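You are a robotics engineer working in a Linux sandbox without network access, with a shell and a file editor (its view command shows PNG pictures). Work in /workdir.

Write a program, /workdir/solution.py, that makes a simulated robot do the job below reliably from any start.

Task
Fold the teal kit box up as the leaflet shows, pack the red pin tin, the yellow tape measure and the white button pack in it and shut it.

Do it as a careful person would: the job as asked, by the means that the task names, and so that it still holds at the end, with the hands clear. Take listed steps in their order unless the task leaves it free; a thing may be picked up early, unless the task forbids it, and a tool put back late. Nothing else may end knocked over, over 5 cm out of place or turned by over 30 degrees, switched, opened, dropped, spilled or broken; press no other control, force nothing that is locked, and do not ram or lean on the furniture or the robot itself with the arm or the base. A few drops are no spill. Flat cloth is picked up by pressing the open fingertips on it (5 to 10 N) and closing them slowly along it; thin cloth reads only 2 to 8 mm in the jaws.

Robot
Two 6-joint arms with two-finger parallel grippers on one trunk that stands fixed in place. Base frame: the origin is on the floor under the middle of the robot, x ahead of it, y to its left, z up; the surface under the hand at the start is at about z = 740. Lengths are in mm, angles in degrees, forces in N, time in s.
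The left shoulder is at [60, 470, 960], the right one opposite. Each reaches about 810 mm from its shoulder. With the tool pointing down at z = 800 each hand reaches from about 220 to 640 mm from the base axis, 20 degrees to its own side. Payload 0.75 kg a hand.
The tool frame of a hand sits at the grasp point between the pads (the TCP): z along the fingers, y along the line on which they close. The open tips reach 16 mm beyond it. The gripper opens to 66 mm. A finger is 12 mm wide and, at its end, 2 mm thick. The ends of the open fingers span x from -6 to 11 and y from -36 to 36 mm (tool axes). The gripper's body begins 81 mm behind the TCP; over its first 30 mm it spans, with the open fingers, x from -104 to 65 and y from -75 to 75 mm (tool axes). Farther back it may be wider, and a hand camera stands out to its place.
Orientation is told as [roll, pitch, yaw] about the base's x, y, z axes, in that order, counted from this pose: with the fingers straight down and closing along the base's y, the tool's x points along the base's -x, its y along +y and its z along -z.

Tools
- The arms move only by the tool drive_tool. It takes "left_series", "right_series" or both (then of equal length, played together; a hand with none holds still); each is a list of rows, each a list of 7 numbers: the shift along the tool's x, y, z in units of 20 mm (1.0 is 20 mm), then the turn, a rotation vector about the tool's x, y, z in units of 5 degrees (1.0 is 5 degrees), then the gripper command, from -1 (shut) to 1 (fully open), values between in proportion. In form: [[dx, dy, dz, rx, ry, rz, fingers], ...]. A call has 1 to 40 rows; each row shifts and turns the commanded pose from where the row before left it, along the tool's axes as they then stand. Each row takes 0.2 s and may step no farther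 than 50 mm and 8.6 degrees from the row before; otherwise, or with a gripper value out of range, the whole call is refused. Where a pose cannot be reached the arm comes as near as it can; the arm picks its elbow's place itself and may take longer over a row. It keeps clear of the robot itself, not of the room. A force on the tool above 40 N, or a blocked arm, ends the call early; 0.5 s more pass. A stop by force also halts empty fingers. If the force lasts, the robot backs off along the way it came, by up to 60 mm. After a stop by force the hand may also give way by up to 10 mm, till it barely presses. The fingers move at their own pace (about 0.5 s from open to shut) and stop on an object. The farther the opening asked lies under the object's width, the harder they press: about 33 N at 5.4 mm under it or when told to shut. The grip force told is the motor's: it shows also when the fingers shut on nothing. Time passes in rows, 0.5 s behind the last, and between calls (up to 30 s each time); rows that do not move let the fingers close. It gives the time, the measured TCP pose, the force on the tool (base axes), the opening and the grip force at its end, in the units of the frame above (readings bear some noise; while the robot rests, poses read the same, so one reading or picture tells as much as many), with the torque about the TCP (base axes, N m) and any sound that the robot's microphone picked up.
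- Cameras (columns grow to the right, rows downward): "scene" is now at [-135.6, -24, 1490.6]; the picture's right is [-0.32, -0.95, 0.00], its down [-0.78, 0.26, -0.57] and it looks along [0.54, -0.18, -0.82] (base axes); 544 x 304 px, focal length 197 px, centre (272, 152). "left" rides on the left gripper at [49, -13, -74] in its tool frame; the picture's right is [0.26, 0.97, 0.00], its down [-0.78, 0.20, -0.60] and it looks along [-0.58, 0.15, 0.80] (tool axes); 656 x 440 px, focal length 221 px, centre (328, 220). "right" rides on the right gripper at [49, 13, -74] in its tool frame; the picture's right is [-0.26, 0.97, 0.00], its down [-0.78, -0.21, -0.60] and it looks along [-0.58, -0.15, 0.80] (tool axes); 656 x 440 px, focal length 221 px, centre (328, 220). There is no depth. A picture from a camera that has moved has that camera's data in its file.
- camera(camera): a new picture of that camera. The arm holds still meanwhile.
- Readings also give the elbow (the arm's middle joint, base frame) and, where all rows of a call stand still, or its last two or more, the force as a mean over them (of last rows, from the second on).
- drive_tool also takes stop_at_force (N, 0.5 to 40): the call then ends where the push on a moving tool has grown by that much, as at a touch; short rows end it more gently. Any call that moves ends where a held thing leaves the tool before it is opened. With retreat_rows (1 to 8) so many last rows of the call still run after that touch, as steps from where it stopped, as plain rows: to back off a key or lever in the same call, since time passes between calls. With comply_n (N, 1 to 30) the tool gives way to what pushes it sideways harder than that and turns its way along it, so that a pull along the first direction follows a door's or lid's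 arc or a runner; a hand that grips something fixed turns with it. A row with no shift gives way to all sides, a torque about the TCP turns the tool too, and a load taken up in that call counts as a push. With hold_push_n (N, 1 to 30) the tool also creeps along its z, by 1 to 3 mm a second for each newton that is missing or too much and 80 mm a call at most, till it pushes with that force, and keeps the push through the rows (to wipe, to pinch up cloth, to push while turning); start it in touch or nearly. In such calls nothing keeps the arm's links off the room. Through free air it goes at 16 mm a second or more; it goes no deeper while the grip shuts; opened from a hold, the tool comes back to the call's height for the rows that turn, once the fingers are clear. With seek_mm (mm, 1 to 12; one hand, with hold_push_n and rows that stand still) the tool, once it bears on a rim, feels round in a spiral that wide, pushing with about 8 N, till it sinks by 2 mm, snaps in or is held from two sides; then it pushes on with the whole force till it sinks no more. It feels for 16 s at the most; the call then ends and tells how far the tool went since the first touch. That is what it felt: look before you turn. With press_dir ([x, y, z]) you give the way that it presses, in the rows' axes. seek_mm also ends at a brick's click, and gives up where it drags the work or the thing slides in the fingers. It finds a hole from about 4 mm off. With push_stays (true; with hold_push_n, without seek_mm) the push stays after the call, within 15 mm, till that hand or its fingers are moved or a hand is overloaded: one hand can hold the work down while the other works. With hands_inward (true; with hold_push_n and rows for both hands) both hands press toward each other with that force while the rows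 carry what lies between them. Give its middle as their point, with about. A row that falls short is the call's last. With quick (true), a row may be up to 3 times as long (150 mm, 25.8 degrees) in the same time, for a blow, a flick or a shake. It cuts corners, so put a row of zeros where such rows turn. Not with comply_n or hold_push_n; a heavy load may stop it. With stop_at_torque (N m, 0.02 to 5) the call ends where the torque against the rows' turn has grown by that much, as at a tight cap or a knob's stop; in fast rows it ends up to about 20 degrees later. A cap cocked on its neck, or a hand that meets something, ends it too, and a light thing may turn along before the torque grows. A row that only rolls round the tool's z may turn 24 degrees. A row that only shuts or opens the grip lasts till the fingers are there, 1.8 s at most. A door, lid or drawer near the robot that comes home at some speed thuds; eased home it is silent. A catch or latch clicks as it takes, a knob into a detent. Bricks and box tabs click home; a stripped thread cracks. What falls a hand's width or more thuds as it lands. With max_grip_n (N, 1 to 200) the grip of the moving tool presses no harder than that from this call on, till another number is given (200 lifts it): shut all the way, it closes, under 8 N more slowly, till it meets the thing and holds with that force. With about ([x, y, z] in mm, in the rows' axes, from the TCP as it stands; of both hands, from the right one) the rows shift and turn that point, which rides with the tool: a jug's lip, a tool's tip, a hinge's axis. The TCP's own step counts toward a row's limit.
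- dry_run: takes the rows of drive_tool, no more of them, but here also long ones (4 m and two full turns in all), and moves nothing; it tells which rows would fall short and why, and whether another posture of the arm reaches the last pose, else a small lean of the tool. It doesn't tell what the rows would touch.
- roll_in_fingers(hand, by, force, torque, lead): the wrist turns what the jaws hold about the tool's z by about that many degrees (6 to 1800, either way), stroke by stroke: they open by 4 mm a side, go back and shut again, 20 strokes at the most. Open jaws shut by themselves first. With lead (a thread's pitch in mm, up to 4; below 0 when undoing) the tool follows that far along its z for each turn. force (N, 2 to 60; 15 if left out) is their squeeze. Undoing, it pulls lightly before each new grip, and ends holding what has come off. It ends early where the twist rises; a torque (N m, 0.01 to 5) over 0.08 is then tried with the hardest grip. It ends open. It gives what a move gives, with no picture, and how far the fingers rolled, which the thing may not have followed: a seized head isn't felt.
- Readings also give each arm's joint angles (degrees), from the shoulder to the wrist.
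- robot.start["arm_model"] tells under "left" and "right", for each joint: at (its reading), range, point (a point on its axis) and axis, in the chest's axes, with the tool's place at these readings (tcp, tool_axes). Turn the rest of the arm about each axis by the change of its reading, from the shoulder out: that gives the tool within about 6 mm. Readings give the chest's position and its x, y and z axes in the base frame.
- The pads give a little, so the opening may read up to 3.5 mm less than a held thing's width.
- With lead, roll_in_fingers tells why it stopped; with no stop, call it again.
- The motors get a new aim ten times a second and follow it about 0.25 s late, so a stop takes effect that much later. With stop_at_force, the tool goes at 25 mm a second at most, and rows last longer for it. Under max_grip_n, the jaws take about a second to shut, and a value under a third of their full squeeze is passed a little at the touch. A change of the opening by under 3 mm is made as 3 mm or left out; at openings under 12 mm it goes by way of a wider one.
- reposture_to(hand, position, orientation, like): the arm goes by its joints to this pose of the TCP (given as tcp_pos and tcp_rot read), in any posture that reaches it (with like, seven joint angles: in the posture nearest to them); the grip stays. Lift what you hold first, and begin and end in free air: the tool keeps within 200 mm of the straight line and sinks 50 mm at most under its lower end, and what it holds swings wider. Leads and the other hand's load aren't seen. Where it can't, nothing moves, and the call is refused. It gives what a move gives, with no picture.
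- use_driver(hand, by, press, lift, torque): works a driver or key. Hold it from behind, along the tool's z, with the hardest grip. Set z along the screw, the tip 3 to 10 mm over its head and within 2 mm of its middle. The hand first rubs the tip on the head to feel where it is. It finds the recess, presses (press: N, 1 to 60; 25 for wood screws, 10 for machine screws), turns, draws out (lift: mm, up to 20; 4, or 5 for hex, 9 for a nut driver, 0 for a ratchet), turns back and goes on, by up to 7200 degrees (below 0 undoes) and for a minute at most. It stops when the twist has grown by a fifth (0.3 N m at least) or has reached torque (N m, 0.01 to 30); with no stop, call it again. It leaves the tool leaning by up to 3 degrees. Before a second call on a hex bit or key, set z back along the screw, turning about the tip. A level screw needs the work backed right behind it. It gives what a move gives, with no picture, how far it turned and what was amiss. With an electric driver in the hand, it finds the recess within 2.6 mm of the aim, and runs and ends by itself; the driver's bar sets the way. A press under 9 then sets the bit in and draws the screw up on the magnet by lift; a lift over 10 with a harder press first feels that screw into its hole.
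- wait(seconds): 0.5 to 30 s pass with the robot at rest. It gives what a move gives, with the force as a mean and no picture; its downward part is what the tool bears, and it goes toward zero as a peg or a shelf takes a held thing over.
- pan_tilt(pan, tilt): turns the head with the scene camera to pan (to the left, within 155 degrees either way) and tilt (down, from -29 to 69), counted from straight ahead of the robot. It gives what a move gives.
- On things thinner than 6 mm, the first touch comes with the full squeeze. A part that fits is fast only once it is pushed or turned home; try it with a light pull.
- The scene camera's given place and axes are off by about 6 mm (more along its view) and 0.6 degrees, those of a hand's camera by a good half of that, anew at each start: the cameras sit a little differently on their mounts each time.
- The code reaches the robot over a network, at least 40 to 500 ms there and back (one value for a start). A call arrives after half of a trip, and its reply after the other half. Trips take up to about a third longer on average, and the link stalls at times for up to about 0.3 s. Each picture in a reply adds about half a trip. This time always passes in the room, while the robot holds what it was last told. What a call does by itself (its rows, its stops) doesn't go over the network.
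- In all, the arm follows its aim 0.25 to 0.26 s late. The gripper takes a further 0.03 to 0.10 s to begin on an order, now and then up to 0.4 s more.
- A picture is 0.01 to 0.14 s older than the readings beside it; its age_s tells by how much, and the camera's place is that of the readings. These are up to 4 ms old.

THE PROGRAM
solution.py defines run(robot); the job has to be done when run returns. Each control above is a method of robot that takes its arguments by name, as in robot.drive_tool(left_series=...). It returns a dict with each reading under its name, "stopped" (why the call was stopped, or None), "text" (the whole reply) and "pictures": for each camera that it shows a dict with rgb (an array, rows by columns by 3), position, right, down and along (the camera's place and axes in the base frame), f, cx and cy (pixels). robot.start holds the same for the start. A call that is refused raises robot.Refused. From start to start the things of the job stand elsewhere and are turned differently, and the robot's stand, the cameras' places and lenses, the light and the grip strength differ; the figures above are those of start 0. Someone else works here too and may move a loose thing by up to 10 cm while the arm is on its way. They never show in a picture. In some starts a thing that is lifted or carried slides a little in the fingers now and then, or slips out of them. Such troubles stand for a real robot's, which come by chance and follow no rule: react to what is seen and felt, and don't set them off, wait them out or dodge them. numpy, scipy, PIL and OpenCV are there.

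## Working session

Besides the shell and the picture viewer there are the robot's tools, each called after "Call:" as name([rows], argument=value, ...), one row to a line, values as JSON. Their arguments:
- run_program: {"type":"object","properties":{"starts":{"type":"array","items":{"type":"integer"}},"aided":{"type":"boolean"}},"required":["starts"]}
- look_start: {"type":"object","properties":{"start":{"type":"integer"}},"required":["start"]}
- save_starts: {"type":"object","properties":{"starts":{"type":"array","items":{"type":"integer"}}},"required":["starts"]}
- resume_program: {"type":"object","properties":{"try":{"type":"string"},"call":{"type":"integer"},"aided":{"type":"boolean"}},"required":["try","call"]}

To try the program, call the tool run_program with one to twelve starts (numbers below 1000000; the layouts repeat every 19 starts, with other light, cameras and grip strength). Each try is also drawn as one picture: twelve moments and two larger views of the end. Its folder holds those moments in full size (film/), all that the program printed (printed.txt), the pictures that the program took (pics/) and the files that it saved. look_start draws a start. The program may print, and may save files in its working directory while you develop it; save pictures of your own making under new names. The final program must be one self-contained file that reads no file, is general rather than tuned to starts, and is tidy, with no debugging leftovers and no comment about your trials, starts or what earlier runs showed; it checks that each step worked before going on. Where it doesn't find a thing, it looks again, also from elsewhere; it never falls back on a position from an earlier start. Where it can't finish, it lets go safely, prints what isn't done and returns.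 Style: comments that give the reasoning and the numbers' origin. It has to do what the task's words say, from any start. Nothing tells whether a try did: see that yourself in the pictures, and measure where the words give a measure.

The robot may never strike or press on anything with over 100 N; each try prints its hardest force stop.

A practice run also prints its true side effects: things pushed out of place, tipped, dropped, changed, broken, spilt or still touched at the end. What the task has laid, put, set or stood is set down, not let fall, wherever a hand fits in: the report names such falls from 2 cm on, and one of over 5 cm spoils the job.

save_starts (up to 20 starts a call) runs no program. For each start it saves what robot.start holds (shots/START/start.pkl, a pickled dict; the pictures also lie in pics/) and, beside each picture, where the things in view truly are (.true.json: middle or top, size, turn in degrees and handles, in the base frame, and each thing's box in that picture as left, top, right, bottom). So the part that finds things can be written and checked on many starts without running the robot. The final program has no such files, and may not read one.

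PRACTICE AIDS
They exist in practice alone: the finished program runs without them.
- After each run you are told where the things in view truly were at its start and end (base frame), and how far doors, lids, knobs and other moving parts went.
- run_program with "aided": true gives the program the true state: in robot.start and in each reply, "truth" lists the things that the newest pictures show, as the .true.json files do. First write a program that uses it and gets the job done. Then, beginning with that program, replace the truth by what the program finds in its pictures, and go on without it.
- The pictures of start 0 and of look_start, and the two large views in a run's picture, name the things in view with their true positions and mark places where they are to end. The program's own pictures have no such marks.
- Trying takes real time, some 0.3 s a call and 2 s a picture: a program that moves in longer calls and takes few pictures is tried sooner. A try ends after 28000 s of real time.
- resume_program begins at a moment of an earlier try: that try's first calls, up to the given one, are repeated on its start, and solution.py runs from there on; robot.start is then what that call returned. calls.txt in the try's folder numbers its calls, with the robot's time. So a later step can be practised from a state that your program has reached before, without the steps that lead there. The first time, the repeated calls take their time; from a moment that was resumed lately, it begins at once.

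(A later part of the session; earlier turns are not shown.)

```bash
cd /workdir/dev; ls; wc -l src/*; cat build.sh; cat variant.py r.py
```

```text
a_core.py
all.sh
b_vision.py
ba.py
build.sh
c_motion.py
cal.py
data.py
deck.py
deck2.py
deck3.py
deck4.py
devtools.py
e1.py
ed.py
env.py
ev.py
ev2.py
ev3.py
fing.py
hinges.py
kin.py
lg
lib.py
lib0.py
lib1.py
mont.py
off.py
old
ov
r.py
r_full.py
r_probe2.py
r_res.py
rect.py
rob0.py
sec
spy.py
src
st.py
stiff.py
stub.py
test1.py
trk.py
trk2.py
trueposes.npy
truth.py
util.py
variant.py
x1.py
x2.py
x3.py
x33.py
x34.py
x4.py
x5.py
x6.py
x7.py
x8.py
   253 src/a_core.py
   340 src/b_vision.py
   126 src/b_watch.py
   141 src/b_x_things.py
   230 src/c_motion.py
   250 src/d_room.py
   211 src/e_place.py
   212 src/f_stroke.py
   320 src/g_tray.py
   180 src/h_lid.py
   173 src/i_pack.py
    96 src/j_job.py
  2532 total
#!/bin/bash
cd /workdir/dev; cat src/*.py "$@" > ../solution.py; python3 -m py_compile ../solution.py
VARIANT = dict(limit=2100, wall=8300, help=True, go_on=True)
def run(robot):
    try: job = begin(robot)
    except Exception as e: log(traceback.format_exc()); pickle.dump(PICS, open('pics.pkl', 'wb')); return print('survey failed', repr(e))
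    stages(job)
```

```bash
cd /workdir/dev; cat src/a_core.py src/c_motion.py
```

```text
import re
from collections import namedtuple

import cv2
import numpy as np
from scipy.linalg import block_diag
from scipy.ndimage import map_coordinates
from scipy.spatial.transform import Rotation

X, Y, Z = np.eye(3)
HANDS = ('left', 'right')
TABLE = 740.0


class Failed(Exception):
    """A step did not work, even when tried again."""


class Stopped(Failed):
    """A move was stopped by a force, or by the limits of an arm."""


def vec(*values):
    return np.array(values, float)


def unit(v):
    return np.asarray(v, float) / np.linalg.norm(v)


def rot(axis, degrees):
    """The matrix of a turn about a unit axis; for an array of angles, a stack of them."""
    x, y, z = axis
    angle = np.radians(degrees)[..., None, None]
    cross = np.array([[0, -z, y], [z, 0, -x], [-y, x, 0]])
    return np.eye(3) + np.sin(angle) * cross + (1 - np.cos(angle)) * (cross @ cross)


def sin(degrees):
    return np.sin(np.radians(degrees))


def cos(degrees):
    return np.cos(np.radians(degrees))


def angle_of(y, x):
    return np.degrees(np.arctan2(y, x))


def length(v):
    return np.linalg.norm(v, axis=-1)


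def turn_by(rotvec):
    return Rotation.from_rotvec(np.radians(rotvec)).as_matrix()


def turn_of(R):
    return np.degrees(Rotation.from_matrix(R).as_rotvec())


def wrap(degrees):
    return (degrees + 180.0) % 360.0 - 180.0


# ---------------------------------------------------------------------------------------------
# The arms. Link lengths and joint ranges are those of robot.start["arm_model"].
# ---------------------------------------------------------------------------------------------
UPPER_ARM = vec(59.55, 0, 300)
FOREARM = 300.0
WRIST_TO_TCP = 199.8
# The elbow is kept 9 degrees short of the stretched arm, which it makes at 11, and the wrist 8 degrees
# short of straight, where its two rolls would whirl round.
JOINT_RANGE = np.array([[-175, 175], [-104, 70], [20, 178], [-175, 175], [8, 126], [-175, 175]], float)
FLANGE = np.array([[0, 0, 1], [0, 1, 0], [-1, 0, 0]], float)
FINGERS_DOWN = np.diag([-1.0, 1.0, -1.0])
# The middle of the fingers' ends in the tool frame. All poses of the plan are poses of this point.
TIP = vec(4.3, 0, 16.3)
SIDE = {'left': 1, 'right': -1}


def shoulder(hand):
    return vec(60, 470 * SIDE[hand], 960)


def chain(hand, q):
    """The TCP's place and axes, and a point and the axis of each joint, at the joint angles q."""
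    s, p = SIDE[hand], shoulder(hand)
    R = rot(Z, -s * q[..., 0]) @ rot(Y, q[..., 1])
    joints = [(p, -s * Z), (p, R[..., 1])]
    p, R = p + R @ UPPER_ARM, R @ rot(Y, q[..., 2] - 90)
    joints.append((p, R[..., 1]))
    p, R = p + FOREARM * R[..., 0], R @ rot(X, -s * q[..., 3])
    joints += [(p, -s * R[..., 0]), (p, R[..., 1])]
    R = R @ rot(Y, q[..., 4]) @ rot(X, -s * q[..., 5])
    joints.append((p, -s * R[..., 0]))
    return p + WRIST_TO_TCP * R[..., 0], R @ FLANGE, joints


def joint_angles(hand, p, R):
    """The joint angles, elbow up and wrist bent forward, that put the TCP at a pose. For a pose that
    is too far the arm comes out stretched, which lies beyond the elbow's range."""
    s = SIDE[hand]
    w = p - WRIST_TO_TCP * R[..., 2] - shoulder(hand)
    a, b = length(UPPER_ARM), FOREARM
    d = np.clip(length(w), 20, a + b - 1e-6)
    heading, rise = angle_of(w[..., 1], w[..., 0]), angle_of(w[..., 2], length(w[..., :2]))
    upper = rise + np.degrees(np.arccos((a * a + d * d - b * b) / (2 * a * d)))
    fore = rise - np.degrees(np.arccos((b * b + d * d - a * a) / (2 * b * d)))
    lift = 90 - upper - angle_of(UPPER_ARM[0], UPPER_ARM[2])
    M = rot(Y, fore) @ rot(Z, -heading) @ R @ FLANGE.T
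    roll, spin = angle_of(M[..., 1, 0], -M[..., 2, 0]), angle_of(M[..., 0, 1], M[..., 0, 2])
    bend = angle_of(length(M[..., 0, 1:]), M[..., 0, 0])
    return np.stack([-s * heading, lift, 90 - fore - lift, -s * roll, bend, -s * spin], axis=-1)


def read_pose(reply, hand):
    R = Rotation.from_euler('xyz', reply[hand + '_tcp_rot'], degrees=True).as_matrix() @ FINGERS_DOWN
    return np.array(reply[hand + '_tcp_pos'], float), R


class Calibration:
    """What lies between an arm's readings and its true pose: the zeros of its six joints (degrees),
    a shift of its foot (mm), and the shift and turn of the camera on its mount."""
    SPREAD = np.r_[[2.5] * 6, [5.0] * 3, [3.0] * 3, [0.3] * 3]

    def __init__(self, hand, values=None):
        self.hand = hand
        self.values = np.zeros(15) if values is None else values

    def tip(self, q):
        p, R, _ = chain(self.hand, q + self.values[:6])
        return p + self.values[6:9] + R @ TIP, R

    def joints(self, p, R):
        return joint_angles(self.hand, p - R @ TIP - self.values[6:9], R) - self.values[:6]

    def mount(self):
        """The camera's place and its axes (right, down, along) in the tool frame, as the task gives them."""
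        s = SIDE[self.hand]
        along = unit(vec(-0.575, 0.1525 * s, 0.8038))
        right = unit(np.cross(along, Z) * -1)
        axes = np.column_stack([-right, np.cross(along, -right), along])
        return vec(49, -13 * s, -73.8) + self.values[9:12], turn_by(self.values[12:]) @ axes

    def camera(self, q):
        p, R = self.tip(q)
        place, axes = self.mount()
        return p + R @ (place - TIP), R @ axes


# ---------------------------------------------------------------------------------------------
# The box. Its frame has u across the blank, v from the front wall toward the lid, and its origin
# on the table under the middle of the floor. The outlines are measured on the flat blank (mm).
# ---------------------------------------------------------------------------------------------
CARD = 2.9
HALF_WIDTH, HALF_DEPTH, WALL = 89.0, 76.6, 51.0
EAR_CREASE, EAR_END = 73.3, 132.5
TOP_CREASE, INNER_CREASE, INNER_END = -127.7, -134.4, -182.7
LID_CREASE, TUCK_CREASE, TUCK_END = 127.6, 271.3, 315.4
WING_CREASE, WING_END = 84.5, 127.7


class Panel:
    """A stiff piece of the blank. It turns about a crease that runs through a point, and lies on
    the outward side of it; a positive angle lifts it off the table."""

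    def __init__(self, name, parent, crease, outward, outline):
        self.name, self.parent = name, parent
        self.crease, self.outward = vec(*crease, CARD / 2), vec(*outward, 0)
        self.axis = np.cross(self.outward, Z)
        outline = np.array(outline, float)
        area = np.sum(outline[:, 0] * np.roll(outline[:, 1], -1) - outline[:, 1] * np.roll(outline[:, 0], -1))
        self.outline = outline if area > 0 else outline[::-1]


def make_panels():
    def both(half):
        return half + [(-u, v) for u, v in half[::-1]]

    panels = [
        Panel('floor', None, (0, 0), (0, 0), both([(89.8, -HALF_DEPTH), (89.8, HALF_DEPTH)])),
        Panel('front', 'floor', (0, -HALF_DEPTH), (0, -1), both([(89.8, TOP_CREASE), (89.8, -HALF_DEPTH)])),
        Panel('top', 'front', (0, TOP_CREASE), (0, -1), both([(89.8, INNER_CREASE), (89.8, TOP_CREASE)])),
        Panel('inner', 'top', (0, INNER_CREASE), (0, -1), both([(83.2, INNER_END), (86.1, INNER_CREASE)])),
        Panel('back', 'floor', (0, HALF_DEPTH), (0, 1), both([(89.8, HALF_DEPTH), (89.8, LID_CREASE)])),
        Panel('lid', 'back', (0, LID_CREASE), (0, 1), both([(85, LID_CREASE), (85, TUCK_CREASE)])),
        Panel('tuck', 'lid', (0, TUCK_CREASE), (0, 1), both([(80.3, TUCK_CREASE), (68.2, TUCK_END)]))]
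    for name, s in (('far', 1), ('near', -1)):
        panels.append(Panel(name, 'floor', (s * HALF_WIDTH, 0), (s, 0), [
            (s * u, v) for u, v in [(HALF_WIDTH, -74), (140, -74), (140, 74), (HALF_WIDTH, 74)]]))
        for end, t in (('front', -1), ('back', 1)):
            panels.append(Panel(f'{name} {end} ear', name, (0, t * EAR_CREASE), (0, t), [
                (s * u, t * v) for u, v in [(91.7, EAR_CREASE), (138.1, EAR_CREASE), (138.1, 112.7),
                                            (128.1, EAR_END), (91.7, EAR_END)]]))
        panels.append(Panel(f'{name} wing', 'lid', (s * WING_CREASE, 0), (s, 0), [
            (s * u, v) for u, v in [(WING_CREASE, 135.2), (96.8, 138.9), (108.8, 150), (118.1, 164.4),
                                    (WING_END, 181.5), (WING_END, 248.8), (WING_CREASE, 265.9)]]))
    return {panel.name: panel for panel in panels}


PANELS = make_panels()
PLACE, CREASES = ('x', 'y', 'yaw'), [name for name in PANELS if name != 'floor']


def hanging_on(name):
    """A panel and all that turn with it."""
    return [name] + [part for child, panel in PANELS.items() if panel.parent == name for part in hanging_on(child)]


class Box:
    """Where the box lies (x, y, yaw) and how far each crease is folded (degrees), by name. With arrays
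    for some of these, it is a stack of boxes."""

    def __init__(self, state):
        self.state = {**dict.fromkeys(CREASES, 0.0), **state}
        self.R = rot(Z, self.state['yaw'])
        self.origin = np.stack(np.broadcast_arrays(self.state['x'], self.state['y'], TABLE), -1)
        self._frames = {'floor': (self.origin, self.R)}

    def __getitem__(self, name):
        return self.state[name]

    def but(self, changes=(), **more):
        return Box({**self.state, **dict(changes), **more})

    @property
    def placing(self):
        return vec(self['x'], self['y'], self['yaw'])

    def placed(self, placing):
        return self.but(zip(PLACE, placing))

    def frame(self, name):
        """The shift and turn that take a point of the flat blank to its place on this panel."""
        if name not in self._frames:
            panel = PANELS[name]
            p, R = self.frame(panel.parent)
            turned = R @ rot(panel.axis, self.state[name])
            self._frames[name] = (p + (R - turned) @ panel.crease, turned)
        return self._frames[name]

    def at(self, u, v, height=0.0, panel='floor'):
        p, R = self.frame(panel)
        return p + R @ vec(u, v, height)

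    def inward(self, panel):
        """The direction in which a push on a panel's outer face folds it."""
        return self.frame(panel)[1][:, 2]

    def local(self, point):
        return (point - self.origin) @ self.R


# ---------------------------------------------------------------------------------------------
# Moving. Plans are made for the true fingertips; the calibration turns them into joint angles,
# and the command leads those by each joint's sag and friction.
# ---------------------------------------------------------------------------------------------
FULL_OPENING = 66.0
# Motor torque for each degree that a joint is held off its command (N m).
JOINT_STIFFNESS = vec(1.2, 3.9, 3.3, 0.3, 1.8, 0.3)


class Pose:
    """Where the fingertips are to be: their middle, the tool's axes, their opening (mm), and the
    force (N) and moment (N mm) with which they are to bear on what they touch there."""

    def __init__(self, p, R, opening, push=(0, 0, 0), twist=(0, 0, 0)):
        self.p, self.R, self.opening = np.array(p, float), R, opening
        self.push, self.twist = np.array(push, float), np.array(twist, float)

    def but(self, **changes):
        return Pose(**{**vars(self), **changes})

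    def shifted(self, by):
        return self.but(p=self.p + by)

    def free(self, above=0.0):
        return self.but(p=self.p + above * Z, push=0 * Z, twist=0 * Z)

    def placed(self, placing):
        """From the frame of a box to that of the room; for an array of placings, a stack of poses."""
        R = rot(Z, placing[..., 2])
        return Pose(R @ self.p + placing * [1, 1, 0], R @ self.R, self.opening, R @ self.push, R @ self.twist)

    def finger(self, direction):
        """The tip of the finger that lies toward a direction."""
        return self.p + self.R[:, 1] * np.sign(self.R[:, 1] @ direction) * self.opening / 2

    def steps_to(self, other, step):
        """How many rows lead to another pose, at step mm a row (a degree counts as 4 mm)."""
        turn = length(turn_of(other.R @ self.R.T))
        return int(np.ceil(max(length(other.p - self.p), 4 * turn, abs(other.opening - self.opening) / 2,
                               length(other.push - self.push), 1e-6) / step))

    def toward(self, other, share):
        between = {key: value + (vars(other)[key] - value) * share for key, value in vars(self).items()}
        return Pose(**{**between, 'R': turn_by(turn_of(other.R @ self.R.T) * share) @ self.R})


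def aim(heading, elevation, spin=0.0):
    """Tool axes for fingers that point toward a heading and so many degrees below the level. With no
    spin they close level and the hand camera is underneath; with 90 they close in an upright plane."""
    return rot(Z, heading) @ rot(Y, elevation - 90) @ rot(Z, spin) @ FINGERS_DOWN


def inside_range(q):
    """By how many degrees the joint that is nearest to an end of its range stays short of it."""
    return np.minimum(q - JOINT_RANGE[:, 0], JOINT_RANGE[:, 1] - q).min(-1)


class Arm:
    def __init__(self, hand, reply):
        self.hand, self.cal, self.offset = hand, Calibration(hand), np.zeros(3)
        # For each joint: its steady lag and its lag by friction (degrees), and how sure these are.
        self.lag = np.column_stack([np.zeros(6), [0.3, 0.65, 0.55, 0.1, 0.15, 0.4]])
        self.doubt = np.tile(np.diag([0.5, 0.2]) ** 2, (6, 1, 1))
        self.read(reply)
        self.restart(reply)

    def read(self, reply):
        self.q = joint_angles(self.hand, *read_pose(reply, self.hand))
        self.opening = reply[self.hand + '_opening']
        self.force = np.array(reply[self.hand + '_contact_force'])

    def restart(self, reply):
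        """At the start and after a stop, the robot takes the measured pose as its command."""
        self.command = read_pose(reply, self.hand)
        self.goal, self.sense, self.ahead = self.pose, np.zeros(6), np.zeros(3)
        self.doubt[:, 0, 0] += 0.3 ** 2

    def correct(self, offset):
        """Takes the hand to lie so far from where its calibration has it, as its camera shows hereabouts."""
        self.cal.values[6:9] += offset - self.offset
        self.goal, self.offset = self.goal.shifted(offset - self.offset), offset

    @property
    def pose(self):
        return Pose(*self.cal.tip(self.q), self.opening)

    def joints(self, pose):
        return self.cal.joints(pose.p, pose.R)

    def reaches(self, pose):
        return inside_range(self.joints(pose)) > 1

    def swing(self, start, end):
        """Poses from one to another, on the way that turns each joint evenly."""
        first, last = self.joints(start), self.joints(end)
        count = max(start.steps_to(end, 30), int(np.abs(last - first).max() / 7) + 1)
        return [Pose(*self.cal.tip(first + (last - first) * t), start.opening + (end.opening - start.opening) * t)
                for t in np.linspace(0, 1, count + 1)]

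    def give(self, q, pose):
        """How far the joints yield to the load on the fingertips."""
        p, R, joints = chain(self.hand, q)
        moments = [np.sum(axis * (np.cross(p + R @ TIP - point, pose.push) + pose.twist), -1) for point, axis in joints]
        return np.stack(moments, -1) / 1000 / JOINT_STIFFNESS

    def rows(self, path, quick=False):
        """The rows of drive_tool for a list of poses. Keeps track of the command that they leave."""
        rows, last = [], self.q
        for pose in path:
            q = self.joints(pose)
            self.sense = np.clip(self.sense + (q - last) / 0.08, -1, 1)
            p, R, _ = chain(self.hand, q + self.lag[:, 0] + self.lag[:, 1] * self.sense + self.give(q, pose))
            shift, turn = (p - self.command[0]) @ self.command[1], turn_of(self.command[1].T @ R)
            # A row may be 50 mm and 8.6 degrees long, a quick one thrice that; the next row makes up for the rest.
            share = min(1, (3 if quick else 1) / max(length(shift) / 49, length(turn) / 8.4, 0.1))
            self.command = (self.command[0] + self.command[1] @ shift * share, self.command[1] @ turn_by(turn * share))
            grip = np.clip(2 * pose.opening / FULL_OPENING - 1, -1, 1)
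            rows.append([float(v) for v in (*(shift * share / 20), *(turn * share / 5), grip)])
            self.doubt[:, 0, 0] += 0.04 ** 2 * length(shift) / 10
            self.goal, last = pose, q
        return rows

    def learn(self, before):
        """After a move through free air, a Kalman filter takes the miss of each joint into its lags."""
        behind = joint_angles(self.hand, *self.command) - self.q
        # More force than the joints' friction can account for means that the air was not free.
        if length(self.force) > 19:
            return
        # With the wrist nearly straight, its two rolls cannot be told apart.
        for j in range(6) if self.q[4] > 20 else (0, 1, 2):
            seen = vec(1, self.sense[j])
            surprise = behind[j] - seen @ self.lag[j]
            slid = (self.q[j] - before[j]) * self.sense[j] > 0.05
            if abs(self.sense[j]) == 1 and (slid or surprise * self.sense[j] > 0):
                gain = self.doubt[j] @ seen / (seen @ self.doubt[j] @ seen + 0.1 ** 2)
                self.lag[j] += gain * np.clip(surprise, -1.5, 1.5)
                self.lag[j, 1] = np.clip(self.lag[j, 1], 0, 1.3)
                self.doubt[j] += np.diag([0.04, 0.015]) ** 2 - np.outer(gain, seen @ self.doubt[j])


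class Body:
    """The robot: both arms and the cameras."""

    def __init__(self, robot):
        self.robot, self.reply = robot, robot.start
        self.arms = {hand: Arm(hand, robot.start) for hand in HANDS}
        self.scene_error = np.zeros(6)
        self.heard, self.looked = '', False

    def play(self, paths, free=False, **options):
        """Runs a list of poses, one for each row, on one or both hands. Tells whether it ran to its end."""
        count, first = max(map(len, paths.values())), 0
        paths = {hand: path + path[-1:] * (count - len(path)) for hand, path in paths.items()}
        for hand, path in paths.items():
            if min(inside_range(self.arms[hand].joints(pose)) for pose in path) < -8.5:
                raise Stopped(f'the {hand} arm does not reach far enough')
        while first < count:
            before = {hand: self.arms[hand].q for hand in paths}
            series = {hand + '_series': self.arms[hand].rows(path[first:first + 40], 'quick' in options)
                      for hand, path in paths.items()}
            self.reply = self.robot.drive_tool(**series, **options)
            text = self.reply['text']
            self.heard, self.looked = self.heard + text, False
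            for arm in self.arms.values():
                arm.read(self.reply)
            if self.reply['stopped'] or 'approached as far as' in text:
                for hand in paths:
                    self.arms[hand].restart(self.reply)
                # A flap that slides off a finger counts as a lost load; that is no reason to stop.
                lost = re.search(r'stopped in row (\d+).*left the tool', text)
                if not lost or free:
                    return False
                first += max(int(lost.group(1)) - 2, 1)
                continue
            for hand in paths if free else ():
                self.arms[hand].learn(before[hand])
            first += 40
        return True

    def path(self, hand, poses, step):
        path, last = [], self.arms[hand].goal
        for pose in poses:
            count = last.steps_to(pose, step)
            path += [last.toward(pose, (i + 1) / count) for i in range(count)]
            last = pose
        return path

    def move(self, hand, *poses, step=4.0, **options):
        """Takes a hand through poses at step mm a row, where it may touch things."""
        return self.play({hand: self.path(hand, poses, step)}, **options)

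    def release(self, hand, *poses, step=4.0, **options):
        """Like move, for jaws that open while a finger bears on something. They answer a row sooner than the arm, so they are told a row later."""
        path = self.path(hand, poses, step)
        return self.play({hand: [pose.but(opening=before.opening) for pose, before in zip(path + path[-1:], [self.arms[hand].goal] + path)]}, **options)

    def follow(self, hand, poses, every=1, limit=(14, 10), step=6.0, **options):
        """Takes a hand through poses under load. The arm is soft, so after every few poses its command is
        set further ahead by a share of what it lacks, up to a limit (mm; sideways, and up or down)."""
        arm = self.arms[hand]
        for first in range(0, len(poses), every):
            some = poses[first:first + every]
            if not self.move(hand, *[pose.shifted(arm.ahead) for pose in some], step=step, **options):
                raise Stopped(f'the {hand} hand was stopped')
            ahead = arm.ahead + 0.65 * (some[-1].p - arm.pose.p)
            arm.ahead = vec(*ahead[:2] * min(1, limit[0] / max(length(ahead[:2]), 1e-6)), np.clip(ahead[2], -limit[1], limit[1]))

    def fly(self, hand, *poses, step=20.0, within=None):
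        """Takes a hand through poses in free air, and then closes in on the last to within so many mm."""
        arm, path = self.arms[hand], self.path(hand, poses, step)
        arm.ahead = np.zeros(3)
        done = self.play({hand: path + path[-1:]}, free=True)
        for _ in range(4):
            if not done or within is None or length(arm.pose.p - poses[-1].p) < within:
                break
            done = self.play({hand: [poses[-1]] * 2}, free=True)
        if not done:
            raise Stopped(f'the {hand} hand was stopped on its way')

    def look(self, name):
        reply = self.robot.camera(camera=name)
        picture, self.heard = reply['pictures'][name], self.heard + reply['text']
        if name not in HANDS:
            return View(name, picture)
        return View(name, picture, self.arms[name].q, self.arms[name].opening, self.arms[name].cal.mount())

    def camera(self, view):
        return self.arms[view.name].cal.camera(view.q) if view.name in HANDS else moved(view.given, self.scene_error)
```

```bash
cd /workdir/dev; cat src/d_room.py src/e_place.py
```

```text
# ---------------------------------------------------------------------------------------------
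# Keeping clear. The hand is a few blocks in the tool frame, as (x, |y|, distance behind the tips).
# ---------------------------------------------------------------------------------------------
HAND_BLOCKS = np.array([[[-30, -1, 97], [31, 75, 141]],      # the rail of the fingers
                        [[28, -1, 81], [61, 34, 108]],       # the hand camera
                        [[-108, -1, 111], [-28, 23, 158]],   # the housing opposite to it
                        [[-36, -1, 141], [32, 34, 240]]],    # the wrist
                       float)
BLOCK_POINTS = np.array([(x, y, -back) for low, high in HAND_BLOCKS for x in (low[0], high[0])
                         for y in (-high[1], high[1]) for back in (low[2], high[2])])
# The robot keeps its arms off its own deck, which lies short of this x and under this z. In that it takes a hand
# as about these balls (middle and radius), and a forearm as 130 mm thick; dry runs bear this out to 4 mm.
DECK = vec(178, 833)
HAND_BALLS = np.array([(-4, 32, -10, 7), (-4, -32, -10, 7), (7.5, 46.5, -65, 12), (7.5, -46.5, -65, 12), (-6, 52, -104, 23),
                       (-6, -52, -104, 23), (-68, 0, -103, 42), (49, 9, -103, 7), (49, -9, -103, 7), (3.5, 0, -170, 40)])
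# A margin (mm) that is good enough; more counts for nothing.
AMPLE = 12.0


def block_gap(points, low, high):
    """The least distance of some points from a block; below 0 if one is inside."""
    beyond = np.maximum(low - points, points - high)
    return (length(np.maximum(beyond, 0)) + np.minimum(beyond.max(-1), 0)).min(-1, initial=np.inf)


def deck_gap(points, radius):
    beyond = points[..., ::2] - DECK
    return (length(np.maximum(beyond, 0)) + np.minimum(beyond.max(-1), 0) - radius).min(-1)


def hand_gap(pose, points):
    """How far the nearest of some points is from a hand. A finger is a wedge 51 mm long."""
    local = (points - pose.p) @ pose.R * [1, 1, -1]
    local[:, 1] = np.abs(local[:, 1])
    k = np.clip(local[:, 2:], 0, 51)
    finger = (vec(-4.7, pose.opening / 2, 0) + k * [-0.37, 0.1, 0],
              vec(4.7, pose.opening / 2 + 2.3, 97) + k * [0.41, 0.42, 0])
    return min(block_gap(local, low, high) for low, high in (finger, *HAND_BLOCKS))


def hand_points(pose):
    """The corners of a hand's blocks, and then points on the backs of its fingers."""
    fingers = [(x, s * (pose.opening / 2 + 2.3 + 0.42 * k), -k) for s in (1, -1)
               for x, k in ((-24, 51), (26, 51), (0, 24), (0, 0))]
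    return pose.p[..., None, :] + np.vstack([BLOCK_POINTS, fingers]) @ np.swapaxes(pose.R, -1, -2)


def hands_gap(a, b):
    """The margin between two hands; the robot itself keeps them some 15 mm apart."""
    def outline(pose):
        corners = hand_points(pose)
        blocks = corners[:len(BLOCK_POINTS)].reshape(-1, 8, 1, 3)
        return np.vstack([corners, ((blocks + blocks.transpose(0, 2, 1, 3)) / 2).reshape(-1, 3)])
    return min(hand_gap(a, outline(b)), hand_gap(b, outline(a))) - 18


def box_points(box, without=()):
    """Points along the edges of the box's panels."""
    frames = [(box.frame(name), EDGES[name][0]) for name in PANELS if name not in without]
    return np.vstack([p + points @ R.T for (p, R), points in frames])


def raised(box, without=()):
    points = box_points(box, without)
    return points[points[:, 2] > TABLE + 8]


def clearance(poses, points):
    """The least gap that some poses of a hand leave to some points and, but for the fingers, to the table."""
    return min(min(hand_gap(pose, points), hand_points(pose)[:len(BLOCK_POINTS), 2].min() - TABLE + 5) for pose in poses)


def touching(point, R, push, toward=-Z):
    """The pose in which the shut fingertips bear on a point, with the corner that lies toward a direction."""
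    return Pose(point - R[:, 0] * np.clip(8 * toward @ R[:, 0], -1, 1) * 4.7, R, 0, push)


def facing(hand, point):
    """The heading from a hand's shoulder to a point."""
    return angle_of(*(point - shoulder(hand))[1::-1])


def other(hand):
    return HANDS[hand == 'left']


def guarded(step):
    """A step that is stopped is broken off. Its caller sees from the box how far it got."""
    def run(self, *settings):
        try:
            step(self, *settings)
        except Stopped:
            self.back_off()
    return run


class Room:
    """The robot among the things on the table: what it knows of them, what leaves room, and how a hand gets somewhere."""
    PARK = {'left': Pose((330, 520, 1000), aim(-30, 80), FULL_OPENING),
            'right': Pose((330, -330, 980), aim(50, 75), FULL_OPENING)}
    # How far the box's values may stray between two looks, if nothing is done to them (mm, degrees).
    DRIFT = {**dict.fromkeys(CREASES, 3.5), 'x': 6.0, 'y': 6.0, 'yaw': 2.5}

    def __init__(self, body):
        self.body, self.arms = body, body.arms
        self.box = self.leaflet = self.board = None
        self.doubt, self.locked, self.sure = dict(self.DRIFT), (), True

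    def sight(self, name):
        view = self.body.look(name)
        camera = self.body.camera(view)
        self.leaflet.blank_out(view, camera)
        return view, camera

    def expect(self, creases=(), doubt=25.0, moved=0.0):
        """Notes how a step should have left some creases, and how far it may have moved the box."""
        self.box = self.box.but(creases)
        for key, more in {**dict.fromkeys(creases, doubt), 'x': moved, 'y': moved, 'yaw': moved / 3}.items():
            self.doubt[key] = max(self.doubt[key], more)

    def observe(self, *hands):
        """Looks at the box with some hands and with the scene camera."""
        for hand in hands:
            self.arms[hand].correct(0 * Z)
        sights = [self.sight(name) for name in (*hands, 'scene')]
        doubt = {**self.doubt, **dict.fromkeys(self.locked, 1.0)}
        fit = follow_box(sights, self.box, doubt)
        if fit.share < 0.55:
            # Someone may have moved the box by 10 cm, or a step has not gone as it should.
            loose = {key: max(value, 9) if key not in self.locked else value for key, value in doubt.items()}
            wide = follow_box(sights, self.box, loose, 115)
            fit = wide if wide.count > 1.25 * fit.count else fit
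        self.sure, self.body.looked = fit.share > 0.3 and fit.count > 25, True
        if self.sure:
            self.box, self.doubt = fit.box, {key: np.hypot(fit.errors[key], self.DRIFT[key]) for key in doubt}
            for hand, error in zip(hands, fit.cameras):
                self.arms[hand].correct(np.clip(error[:3] + np.cross(np.radians(error[3:]), 150 * self.arms[hand].goal.R[:, 2]), -6, 6))

    def look_around(self):
        """Looks at the box from further off, from one place after another, till it is made out."""
        for beside, z in ((150, 910), (230, 960), (110, 980)):
            self.expect({name: self.box[name] for name in CREASES}, 12, 15)
            for hand, s in SIDE.items():
                self.go(hand, Pose((np.clip(self.box['x'] - 20, 310, 380), self.box['y'] + 40 + (beside + 30) * s, z), aim(-90 * s, 90, 15 * s), FULL_OPENING))
            self.observe(*HANDS)
            if self.sure:
                return
        raise Failed('the box cannot be made out')

    def own_margin(self, hand, pose):
        """The margin (mm) that a pose, or each of a stack, leaves to the joints' limits and the deck; and points of the forearm."""
        arm = self.arms[hand]
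        q = arm.joints(pose)
        p, R, joints = chain(hand, q + arm.lag[:, 0] + arm.give(q, pose))
        elbow, wrist = joints[2][0][..., None, :], joints[3][0][..., None, :]
        forearm = wrist + (elbow - wrist) * np.linspace(0, 0.8, 6)[:, None]
        told, true = (deck_gap(tip[..., None, :] + HAND_BALLS[:, :3] @ np.swapaxes(axes, -1, -2), HAND_BALLS[:, 3])
                      for tip, axes in ((p + R @ TIP, R), (pose.p, pose.R)))
        # With its elbow folded, an arm is near its own pedestal as well.
        deck = np.min([told, true + 4, deck_gap(forearm, 65)], axis=0) - 5 - np.clip(0.7 * (q[..., 2] - 135), 0, 20)
        # A joint's degree counts as 3 mm; 4 degrees stay in hand for sag and pressing.
        return np.minimum(3 * (inside_range(q) - 4), deck), forearm

    def margin(self, hand, pose, fingers_clear=True):
        """The least margin that a pose, or each of a stack, leaves to the robot itself and to the furnishings."""
        (own, forearm), corners = self.own_margin(hand, pose), hand_points(pose)
        # Only the hand's corners are tested, so the leaflet is taken a little wider and higher than it is.
        return np.min([own, self.leaflet.gap(corners, 20), self.leaflet.gap(forearm) - 45,
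                       self.board.gap(corners[..., :None if fingers_clear else len(BLOCK_POINTS), :])], axis=0)

    def lying_margin(self, box, placings):
        """The margin that the box itself leaves to the leaflet and the board, at each of some placings."""
        flat = box.placed(0 * Z)
        points = np.vstack([flat.at(*corner, 0, name) for name, panel in PANELS.items()
                            for corner in np.vstack([panel.outline, (panel.outline + np.roll(panel.outline, 1, 0)) / 2])])
        points = points[length(points[:, :2] / [88, 120]) > 1]
        points = points @ np.swapaxes(rot(Z, placings[..., 2]), -1, -2) + (placings * [1, 1, 0])[..., None, :]
        return np.minimum(self.leaflet.gap(points, 5), self.board.gap(points) - 4)

    def route(self, hand, pose):
        """Poses that lead up, over and down to a pose, by the lowest way that is clear."""
        arm, points, neighbour = self.arms[hand], raised(self.box), self.arms[other(hand)].goal
        start, best = arm.goal.free(), None

        def margin(at):
            gap = hands_gap(at, neighbour) if length(at.p - neighbour.p) < 520 else np.inf
            return min(self.margin(hand, at), hand_gap(at, points), gap, hand_points(at)[:, 2].min() - TABLE)

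        enough = min(15, margin(start), margin(pose)) - 2
        for height in (0, 820, 870, 930, 1010, 1080):
            ends = [end.shifted(max(height - end.p[2], 0) * Z) for end in (start, pose)]
            if height and not all(map(arm.reaches, ends)):
                continue
            over = arm.swing(*ends)
            worst = min(map(margin, over + [start.toward(ends[0], 0.5), pose.toward(ends[1], 0.5)]))
            if best is None or worst > best[0]:
                best = (worst, over + [pose])
            if worst >= enough:
                break
        return best[1] if best[0] > min(enough, 0) - 6 else None

    def go(self, hand, pose, within=None):
        """Takes a hand to a pose through free air; the other hand is parked if it bars the way."""
        for way_out in (25 * Z, vec(30, 0, 20), vec(20, 40 * SIDE[hand], 30)):
            route = self.route(hand, pose)
            if route is None and pose is not self.PARK[hand]:
                self.park(other(hand))
                route = self.route(hand, pose)
            if route is None:
                raise Stopped(f'there is no clear way for the {hand} hand')
            try:
                return self.body.fly(hand, *route, step=32, within=within)
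            except Stopped:
                self.body.move(hand, self.arms[hand].pose.but(opening=self.arms[hand].goal.opening).shifted(way_out), step=8)
        raise Stopped(f'the {hand} hand was stopped on its way')

    def park(self, hand):
        if length(self.arms[hand].goal.p - self.PARK[hand].p) > 5:
            self.go(hand, self.PARK[hand])

    def press(self, hand, pose):
        """Comes down on a pose from above and takes up its push."""
        self.go(hand, pose.free(10), within=2)
        self.body.move(hand, pose.free(), pose, step=4)

    def let_go(self, hand, rise=25.0):
        """Takes the push off where the hand stands, so that the springy arm does not drag the box."""
        arm = self.arms[hand]
        here = arm.pose.but(opening=arm.goal.opening)
        arm.ahead, lifted = np.zeros(3), here.free(min(rise, 12))
        path = self.body.path(hand, [here.but(push=arm.goal.push / 2), here, lifted], 6)
        self.body.play({hand: path + [here.free(z) for z in np.arange(rise, 12, -15)[::-1]]})

    def withdraw(self):
        """Lets go with both hands, and draws them back along their fingers and up."""
        for hand, arm in self.arms.items():
            if arm.pose.p[2] < TABLE + 200:
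                arm.ahead, here = np.zeros(3), arm.pose.but(opening=arm.goal.opening)
                loose = here.but(opening=min(arm.opening + 10, FULL_OPENING))
                drawn = loose.shifted(-15 * loose.R[:, 2])
                for poses, step in (([here, loose, drawn], 5), ([drawn.free(max(TABLE + 95 - drawn.p[2], 20))], 12)):
                    if all(map(arm.reaches, poses)):
                        self.body.release(hand, *poses, step=step)

    def back_off(self):
        self.withdraw()
        self.expect({name: self.box[name] for name in CREASES if self.doubt[name] > 10}, 30, 15)
        self.observe(*HANDS)


# ---------------------------------------------------------------------------------------------
# Placing the box. The strip between the deck and the leaflet is hardly wider than the blank, so
# before a step the box is slid, if need be, to a place that leaves room for it and for the next.
# ---------------------------------------------------------------------------------------------
# Fingers hold on card about twice as well as card holds on the table (0.8 against 0.4).
TABLE_FRICTION, SLIDING_PRESS = 0.4, 9.0
PLACINGS = np.stack(np.meshgrid(np.arange(264, 470, 6.0), np.arange(-40, 381, 20.0), np.arange(-35, 26, 5.0)), -1).reshape(-1, 3)


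class Way:
    """One way of doing a step: its settings, each hand's key poses in the frame of the box (the first is
    where it hovers and looks), and the gap that these leave to the box and between the hands.
    A step is given as a function that yields its ways for a box, the best liked first."""

    def __init__(self, settings, poses, gap):
        self.settings, self.poses, self.gap = settings, poses, gap
        if len(poses) == 2:
            self.gap = min(gap, *(hands_gap(a, b) for a in poses['left'][1:] for b in poses['right'][1:]))


def handles(box, hand, alone):
    """Poses for pressing on the box to slide it, with their gaps. Two hands press far apart: the left on the flat lid,
    the right on the flat front or the floor. A hand alone cannot turn the box, and presses near its centre of weight."""
    if alone:
        places = (50, 10)
    elif hand == 'left':
        places = (200, 150, 245) if box['back'] < 4 else ()
    else:
        places = ((-105, -162) if box['front'] + box['top'] + box['inner'] < 5 else ()) + (-20, 25)
    points = raised(box)
    for elevation in (80, 64, 48):
        for v in places:
            for u in (0, 45, -45):
                for heading in (-75, -30) if hand == 'left' else (70,):
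                    pose = touching(box.at(u, v, CARD), aim(heading, elevation), -SLIDING_PRESS * Z)
                    yield pose, clearance([pose], points)


class Placer(Room):
    # Once things lie in the box, its floor offers no hold.
    filled = False

    def rate(self, step, placings):
        """For each placing of the box, the best margin among a step's ways, and the way that has it."""
        best, chosen = np.full(len(placings), -25.0), np.full(len(placings), None)
        for way in step(self.box.placed(0 * Z)):
            margin = np.full(len(placings), min(way.gap, AMPLE))
            for hand, poses in way.poses.items():
                rolls = np.full((len(placings), 2), np.nan)
                for pose in poses[::-1]:
                    rivals = margin > best + 1
                    if rivals.any():
                        placed, before = pose.placed(placings[rivals]), rolls[rivals]
                        rolls[rivals] = self.arms[hand].joints(placed)[:, 3::2]
                        # The wrist's two rolls cannot go on past half a turn.
                        wraps = np.any(np.abs(rolls[rivals] - before) > 180, axis=1)
                        margin[rivals] = np.minimum(margin[rivals], self.margin(hand, placed) - 100 * wraps)
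            better = margin > best + 1
            best[better], chosen[better] = margin[better], way
            if np.all(best >= AMPLE - 1):
                break
        return best, chosen

    def choose(self, step):
        margins, ways = self.rate(step, self.box.placing[None])
        return margins[0], ways[0]

    def best_handles(self, hand, alone, paths):
        """For each of some paths of the box, the pose in which a hand has the best margin all along it, and that margin."""
        best, chosen = np.full(len(paths), -25.0), np.full(len(paths), None)
        for pose, gap in handles(self.box.placed(0 * Z), hand, alone):
            margin = np.full(len(paths), min(gap, AMPLE, self.margin(hand, pose.placed(self.box.placing))))
            rivals = margin > best + 1
            if rivals.any():
                along = self.margin(hand, pose.placed(paths[rivals].reshape(-1, 3))).reshape(rivals.sum(), -1)
                margin[rivals] = np.minimum(margin[rivals], along.min(1))
                better = margin > best + 1
                best[better], chosen[better] = margin[better], pose
        return best, chosen

    def slide_holds(self, paths):
        """For each of some paths, the margin with which the box can be slid along it, and the pose of each hand that does it."""
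        (left, left_poses), (right, right_poses) = (self.best_handles(hand, False, paths) for hand in HANDS)
        best, holds = np.minimum(left, right), [dict(zip(HANDS, poses)) for poses in zip(left_poses, right_poses)]
        straight = np.nonzero((best < -4) & (np.abs(paths[:, -1, 2] - self.box['yaw']) < 2.6))[0]
        for hand in HANDS if len(straight) else ():
            for i, margin, pose in zip(straight, *self.best_handles(hand, True, paths[straight])):
                if min(margin, -4) > best[i]:
                    best[i], holds[i] = min(margin, -4), {hand: pose}
        return best, holds

    def slide_path(self, end):
        """Placings that lead from the box's to another, past the leaflet and the board: margin and list."""
        start = self.box.placing
        near = min(start[0], end[0])
        best, allowed = (-np.inf, None), min(*self.lying_margin(self.box, np.array([start, end])), 5) - 2
        for via in (start, vec(near, end[1], start[2]), vec(near, start[1], end[2]), vec(near, *np.maximum(start, end)[1:])):
            path = [start]
            for corner in (via, end):
                count = int(np.ceil(length((corner - path[-1]) * [1, 1, 4]) / 6))
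                path += list(np.linspace(path[-1], corner, count + 1)[1:])
            margin = self.lying_margin(self.box, np.array(path)).min() - allowed
            if margin > best[0]:
                best = (margin, np.array(path))
            if margin >= 0:
                break
        return best

    def best_placing(self, steps, later):
        """Where the box should go for some steps, with an eye to some later ones; None if there is no such place."""
        # The table ends 375 mm before the leaflet.
        placings = PLACINGS[PLACINGS[:, 0] >= min(self.box['x'], self.leaflet.foot[0] - 260)]
        lying = self.lying_margin(self.box, placings)
        placings, margin = placings[lying > 0], lying[lying > 0]
        for step in steps:
            margin = np.minimum(self.rate(step, placings)[0], margin)
            placings, margin = placings[margin > -15], margin[margin > -15]
        # Where no hold lasts all the way, it takes two slides.
        margin = np.minimum(margin, np.maximum(self.slide_holds(placings[:, None])[0] + 6, -5))
        good = margin > max(margin.max(initial=-15) - 6, -15)
        placings, worth = placings[good], margin[good]
        # A mm of margin is worth 25 mm of sliding, and a slide that is saved about 150 mm.
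        worth -= length((placings - self.box.placing) * [1, 1, 3]) / 25
        share = np.ones(len(placings))
        for following in later:
            share = np.minimum(share, np.clip((self.rate(following, placings)[0] + 2) / 10, 0, 1))
            worth += 6 * share
        best = (-np.inf, None)
        for i in np.argsort(-worth)[:30]:
            if worth[i] <= best[0]:
                break
            clear, path = self.slide_path(placings[i])
            for part in (path, path[:len(path) * 2 // 3 + 1]):
                lack = min(0, clear, self.slide_holds(part[None])[0][0] + 4)
                value = worth[i] + 3 * lack - 8 * (part is not path)
                if value > best[0] and lack > -5:
                    best = (value, part[-1])
                if lack > -5:
                    break
        return best[1]

    @guarded
    def slide(self, placing):
        """The hands press on the box and take it to a placing."""
        body, arms, placings = self.body, self.arms, self.slide_path(placing)[1]
        paths = {hand: list(map(pose.placed, placings)) for hand, pose in self.slide_holds(placings[None])[1][0].items()}
        for hand in HANDS:
            if hand not in paths:
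                self.park(hand)
        for hand, path in paths.items():
            self.go(hand, path[0].free(70))
        self.observe(*paths)
        if length(self.box.placing - placings[0]) > 6:
            return
        for hand, path in paths.items():
            body.fly(hand, path[0].free(10), within=2)
        self.expect(moved=length(placing - placings[0]) / 3)
        bearing = body.play({hand: body.path(hand, [path[0].free(), path[0]], 3) for hand, path in paths.items()})
        if not bearing or not body.play({hand: [b.but(push=b.push + (b.p - a.p) / max(length(b.p - a.p), 2) * TABLE_FRICTION * SLIDING_PRESS)
                                                for a, b in zip(path, path[1:])] for hand, path in paths.items()}):
            raise Stopped('the box does not slide')
        # The arms are soft, so they are led on by what they still lack.
        lack = {hand: (path[-1].p - arms[hand].pose.p) * [1, 1, 0] for hand, path in paths.items()}
        if max(map(length, lack.values())) > 3:
            body.play({hand: body.path(hand, [arms[hand].goal.shifted(lack[hand])], 3) for hand in paths})
        ends = {hand: path[-1].but(p=arms[hand].pose.p) for hand, path in paths.items()}
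        body.play({hand: body.path(hand, [end, end.free(), end.free(15)], 5) + [end.free(z) for z in (33, 52, 70)] for hand, end in ends.items()})
        self.box, self.doubt = self.box.placed(placing), {**self.doubt, 'x': 10, 'y': 10, 'yaw': 3 if len(paths) == 2 else 7}
        self.observe(*paths)

    def make_room(self, steps, later, slides):
        """Slides the box unless some steps have their margins where it lies; each slide that was made already makes less do.
        Tells whether it tried."""
        margin = min(self.choose(step)[0] for step in steps)
        if margin >= -min(4 * slides, 9) or slides > 4 or self.filled:
            return False
        placing = self.best_placing(steps, later)
        if placing is not None and length((placing - self.box.placing) * [1, 1, 3]) > 4:
            self.slide(placing)
        return True

    @guarded
    def hover(self, hovers, away):
        for hand in HANDS:
            if hand not in hovers or hand in away and len(hovers) == 2 and hands_gap(self.arms[hand].goal, hovers[other(hand)]) < 10:
                self.park(hand)
        for hand in away:
            self.go(hand, hovers[hand])
        self.observe(*hovers)

    def get_ready(self, step, later=(), also=()):
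        """Makes room for a step and maybe some more, takes the hands to where they hover for it, and looks at the box
        from there, since it may have been moved meanwhile. Gives the settings of the best way to do the step."""
        slides = 0
        for _ in range(12):
            if not self.sure:
                self.look_around()
            if self.make_room([step, *also], later, slides):
                slides += 1
                continue
            margin, way = self.choose(step)
            if margin < -15:
                break
            hovers = {hand: poses[0].placed(self.box.placing) for hand, poses in way.poses.items()}
            away = [hand for hand, pose in hovers.items() if self.arms[hand].goal.steps_to(pose, 45) > 1]
            if not away and self.body.looked:
                return way.settings
            self.hover(hovers, away)
        raise Failed('there is no room on the table for the next step')
```

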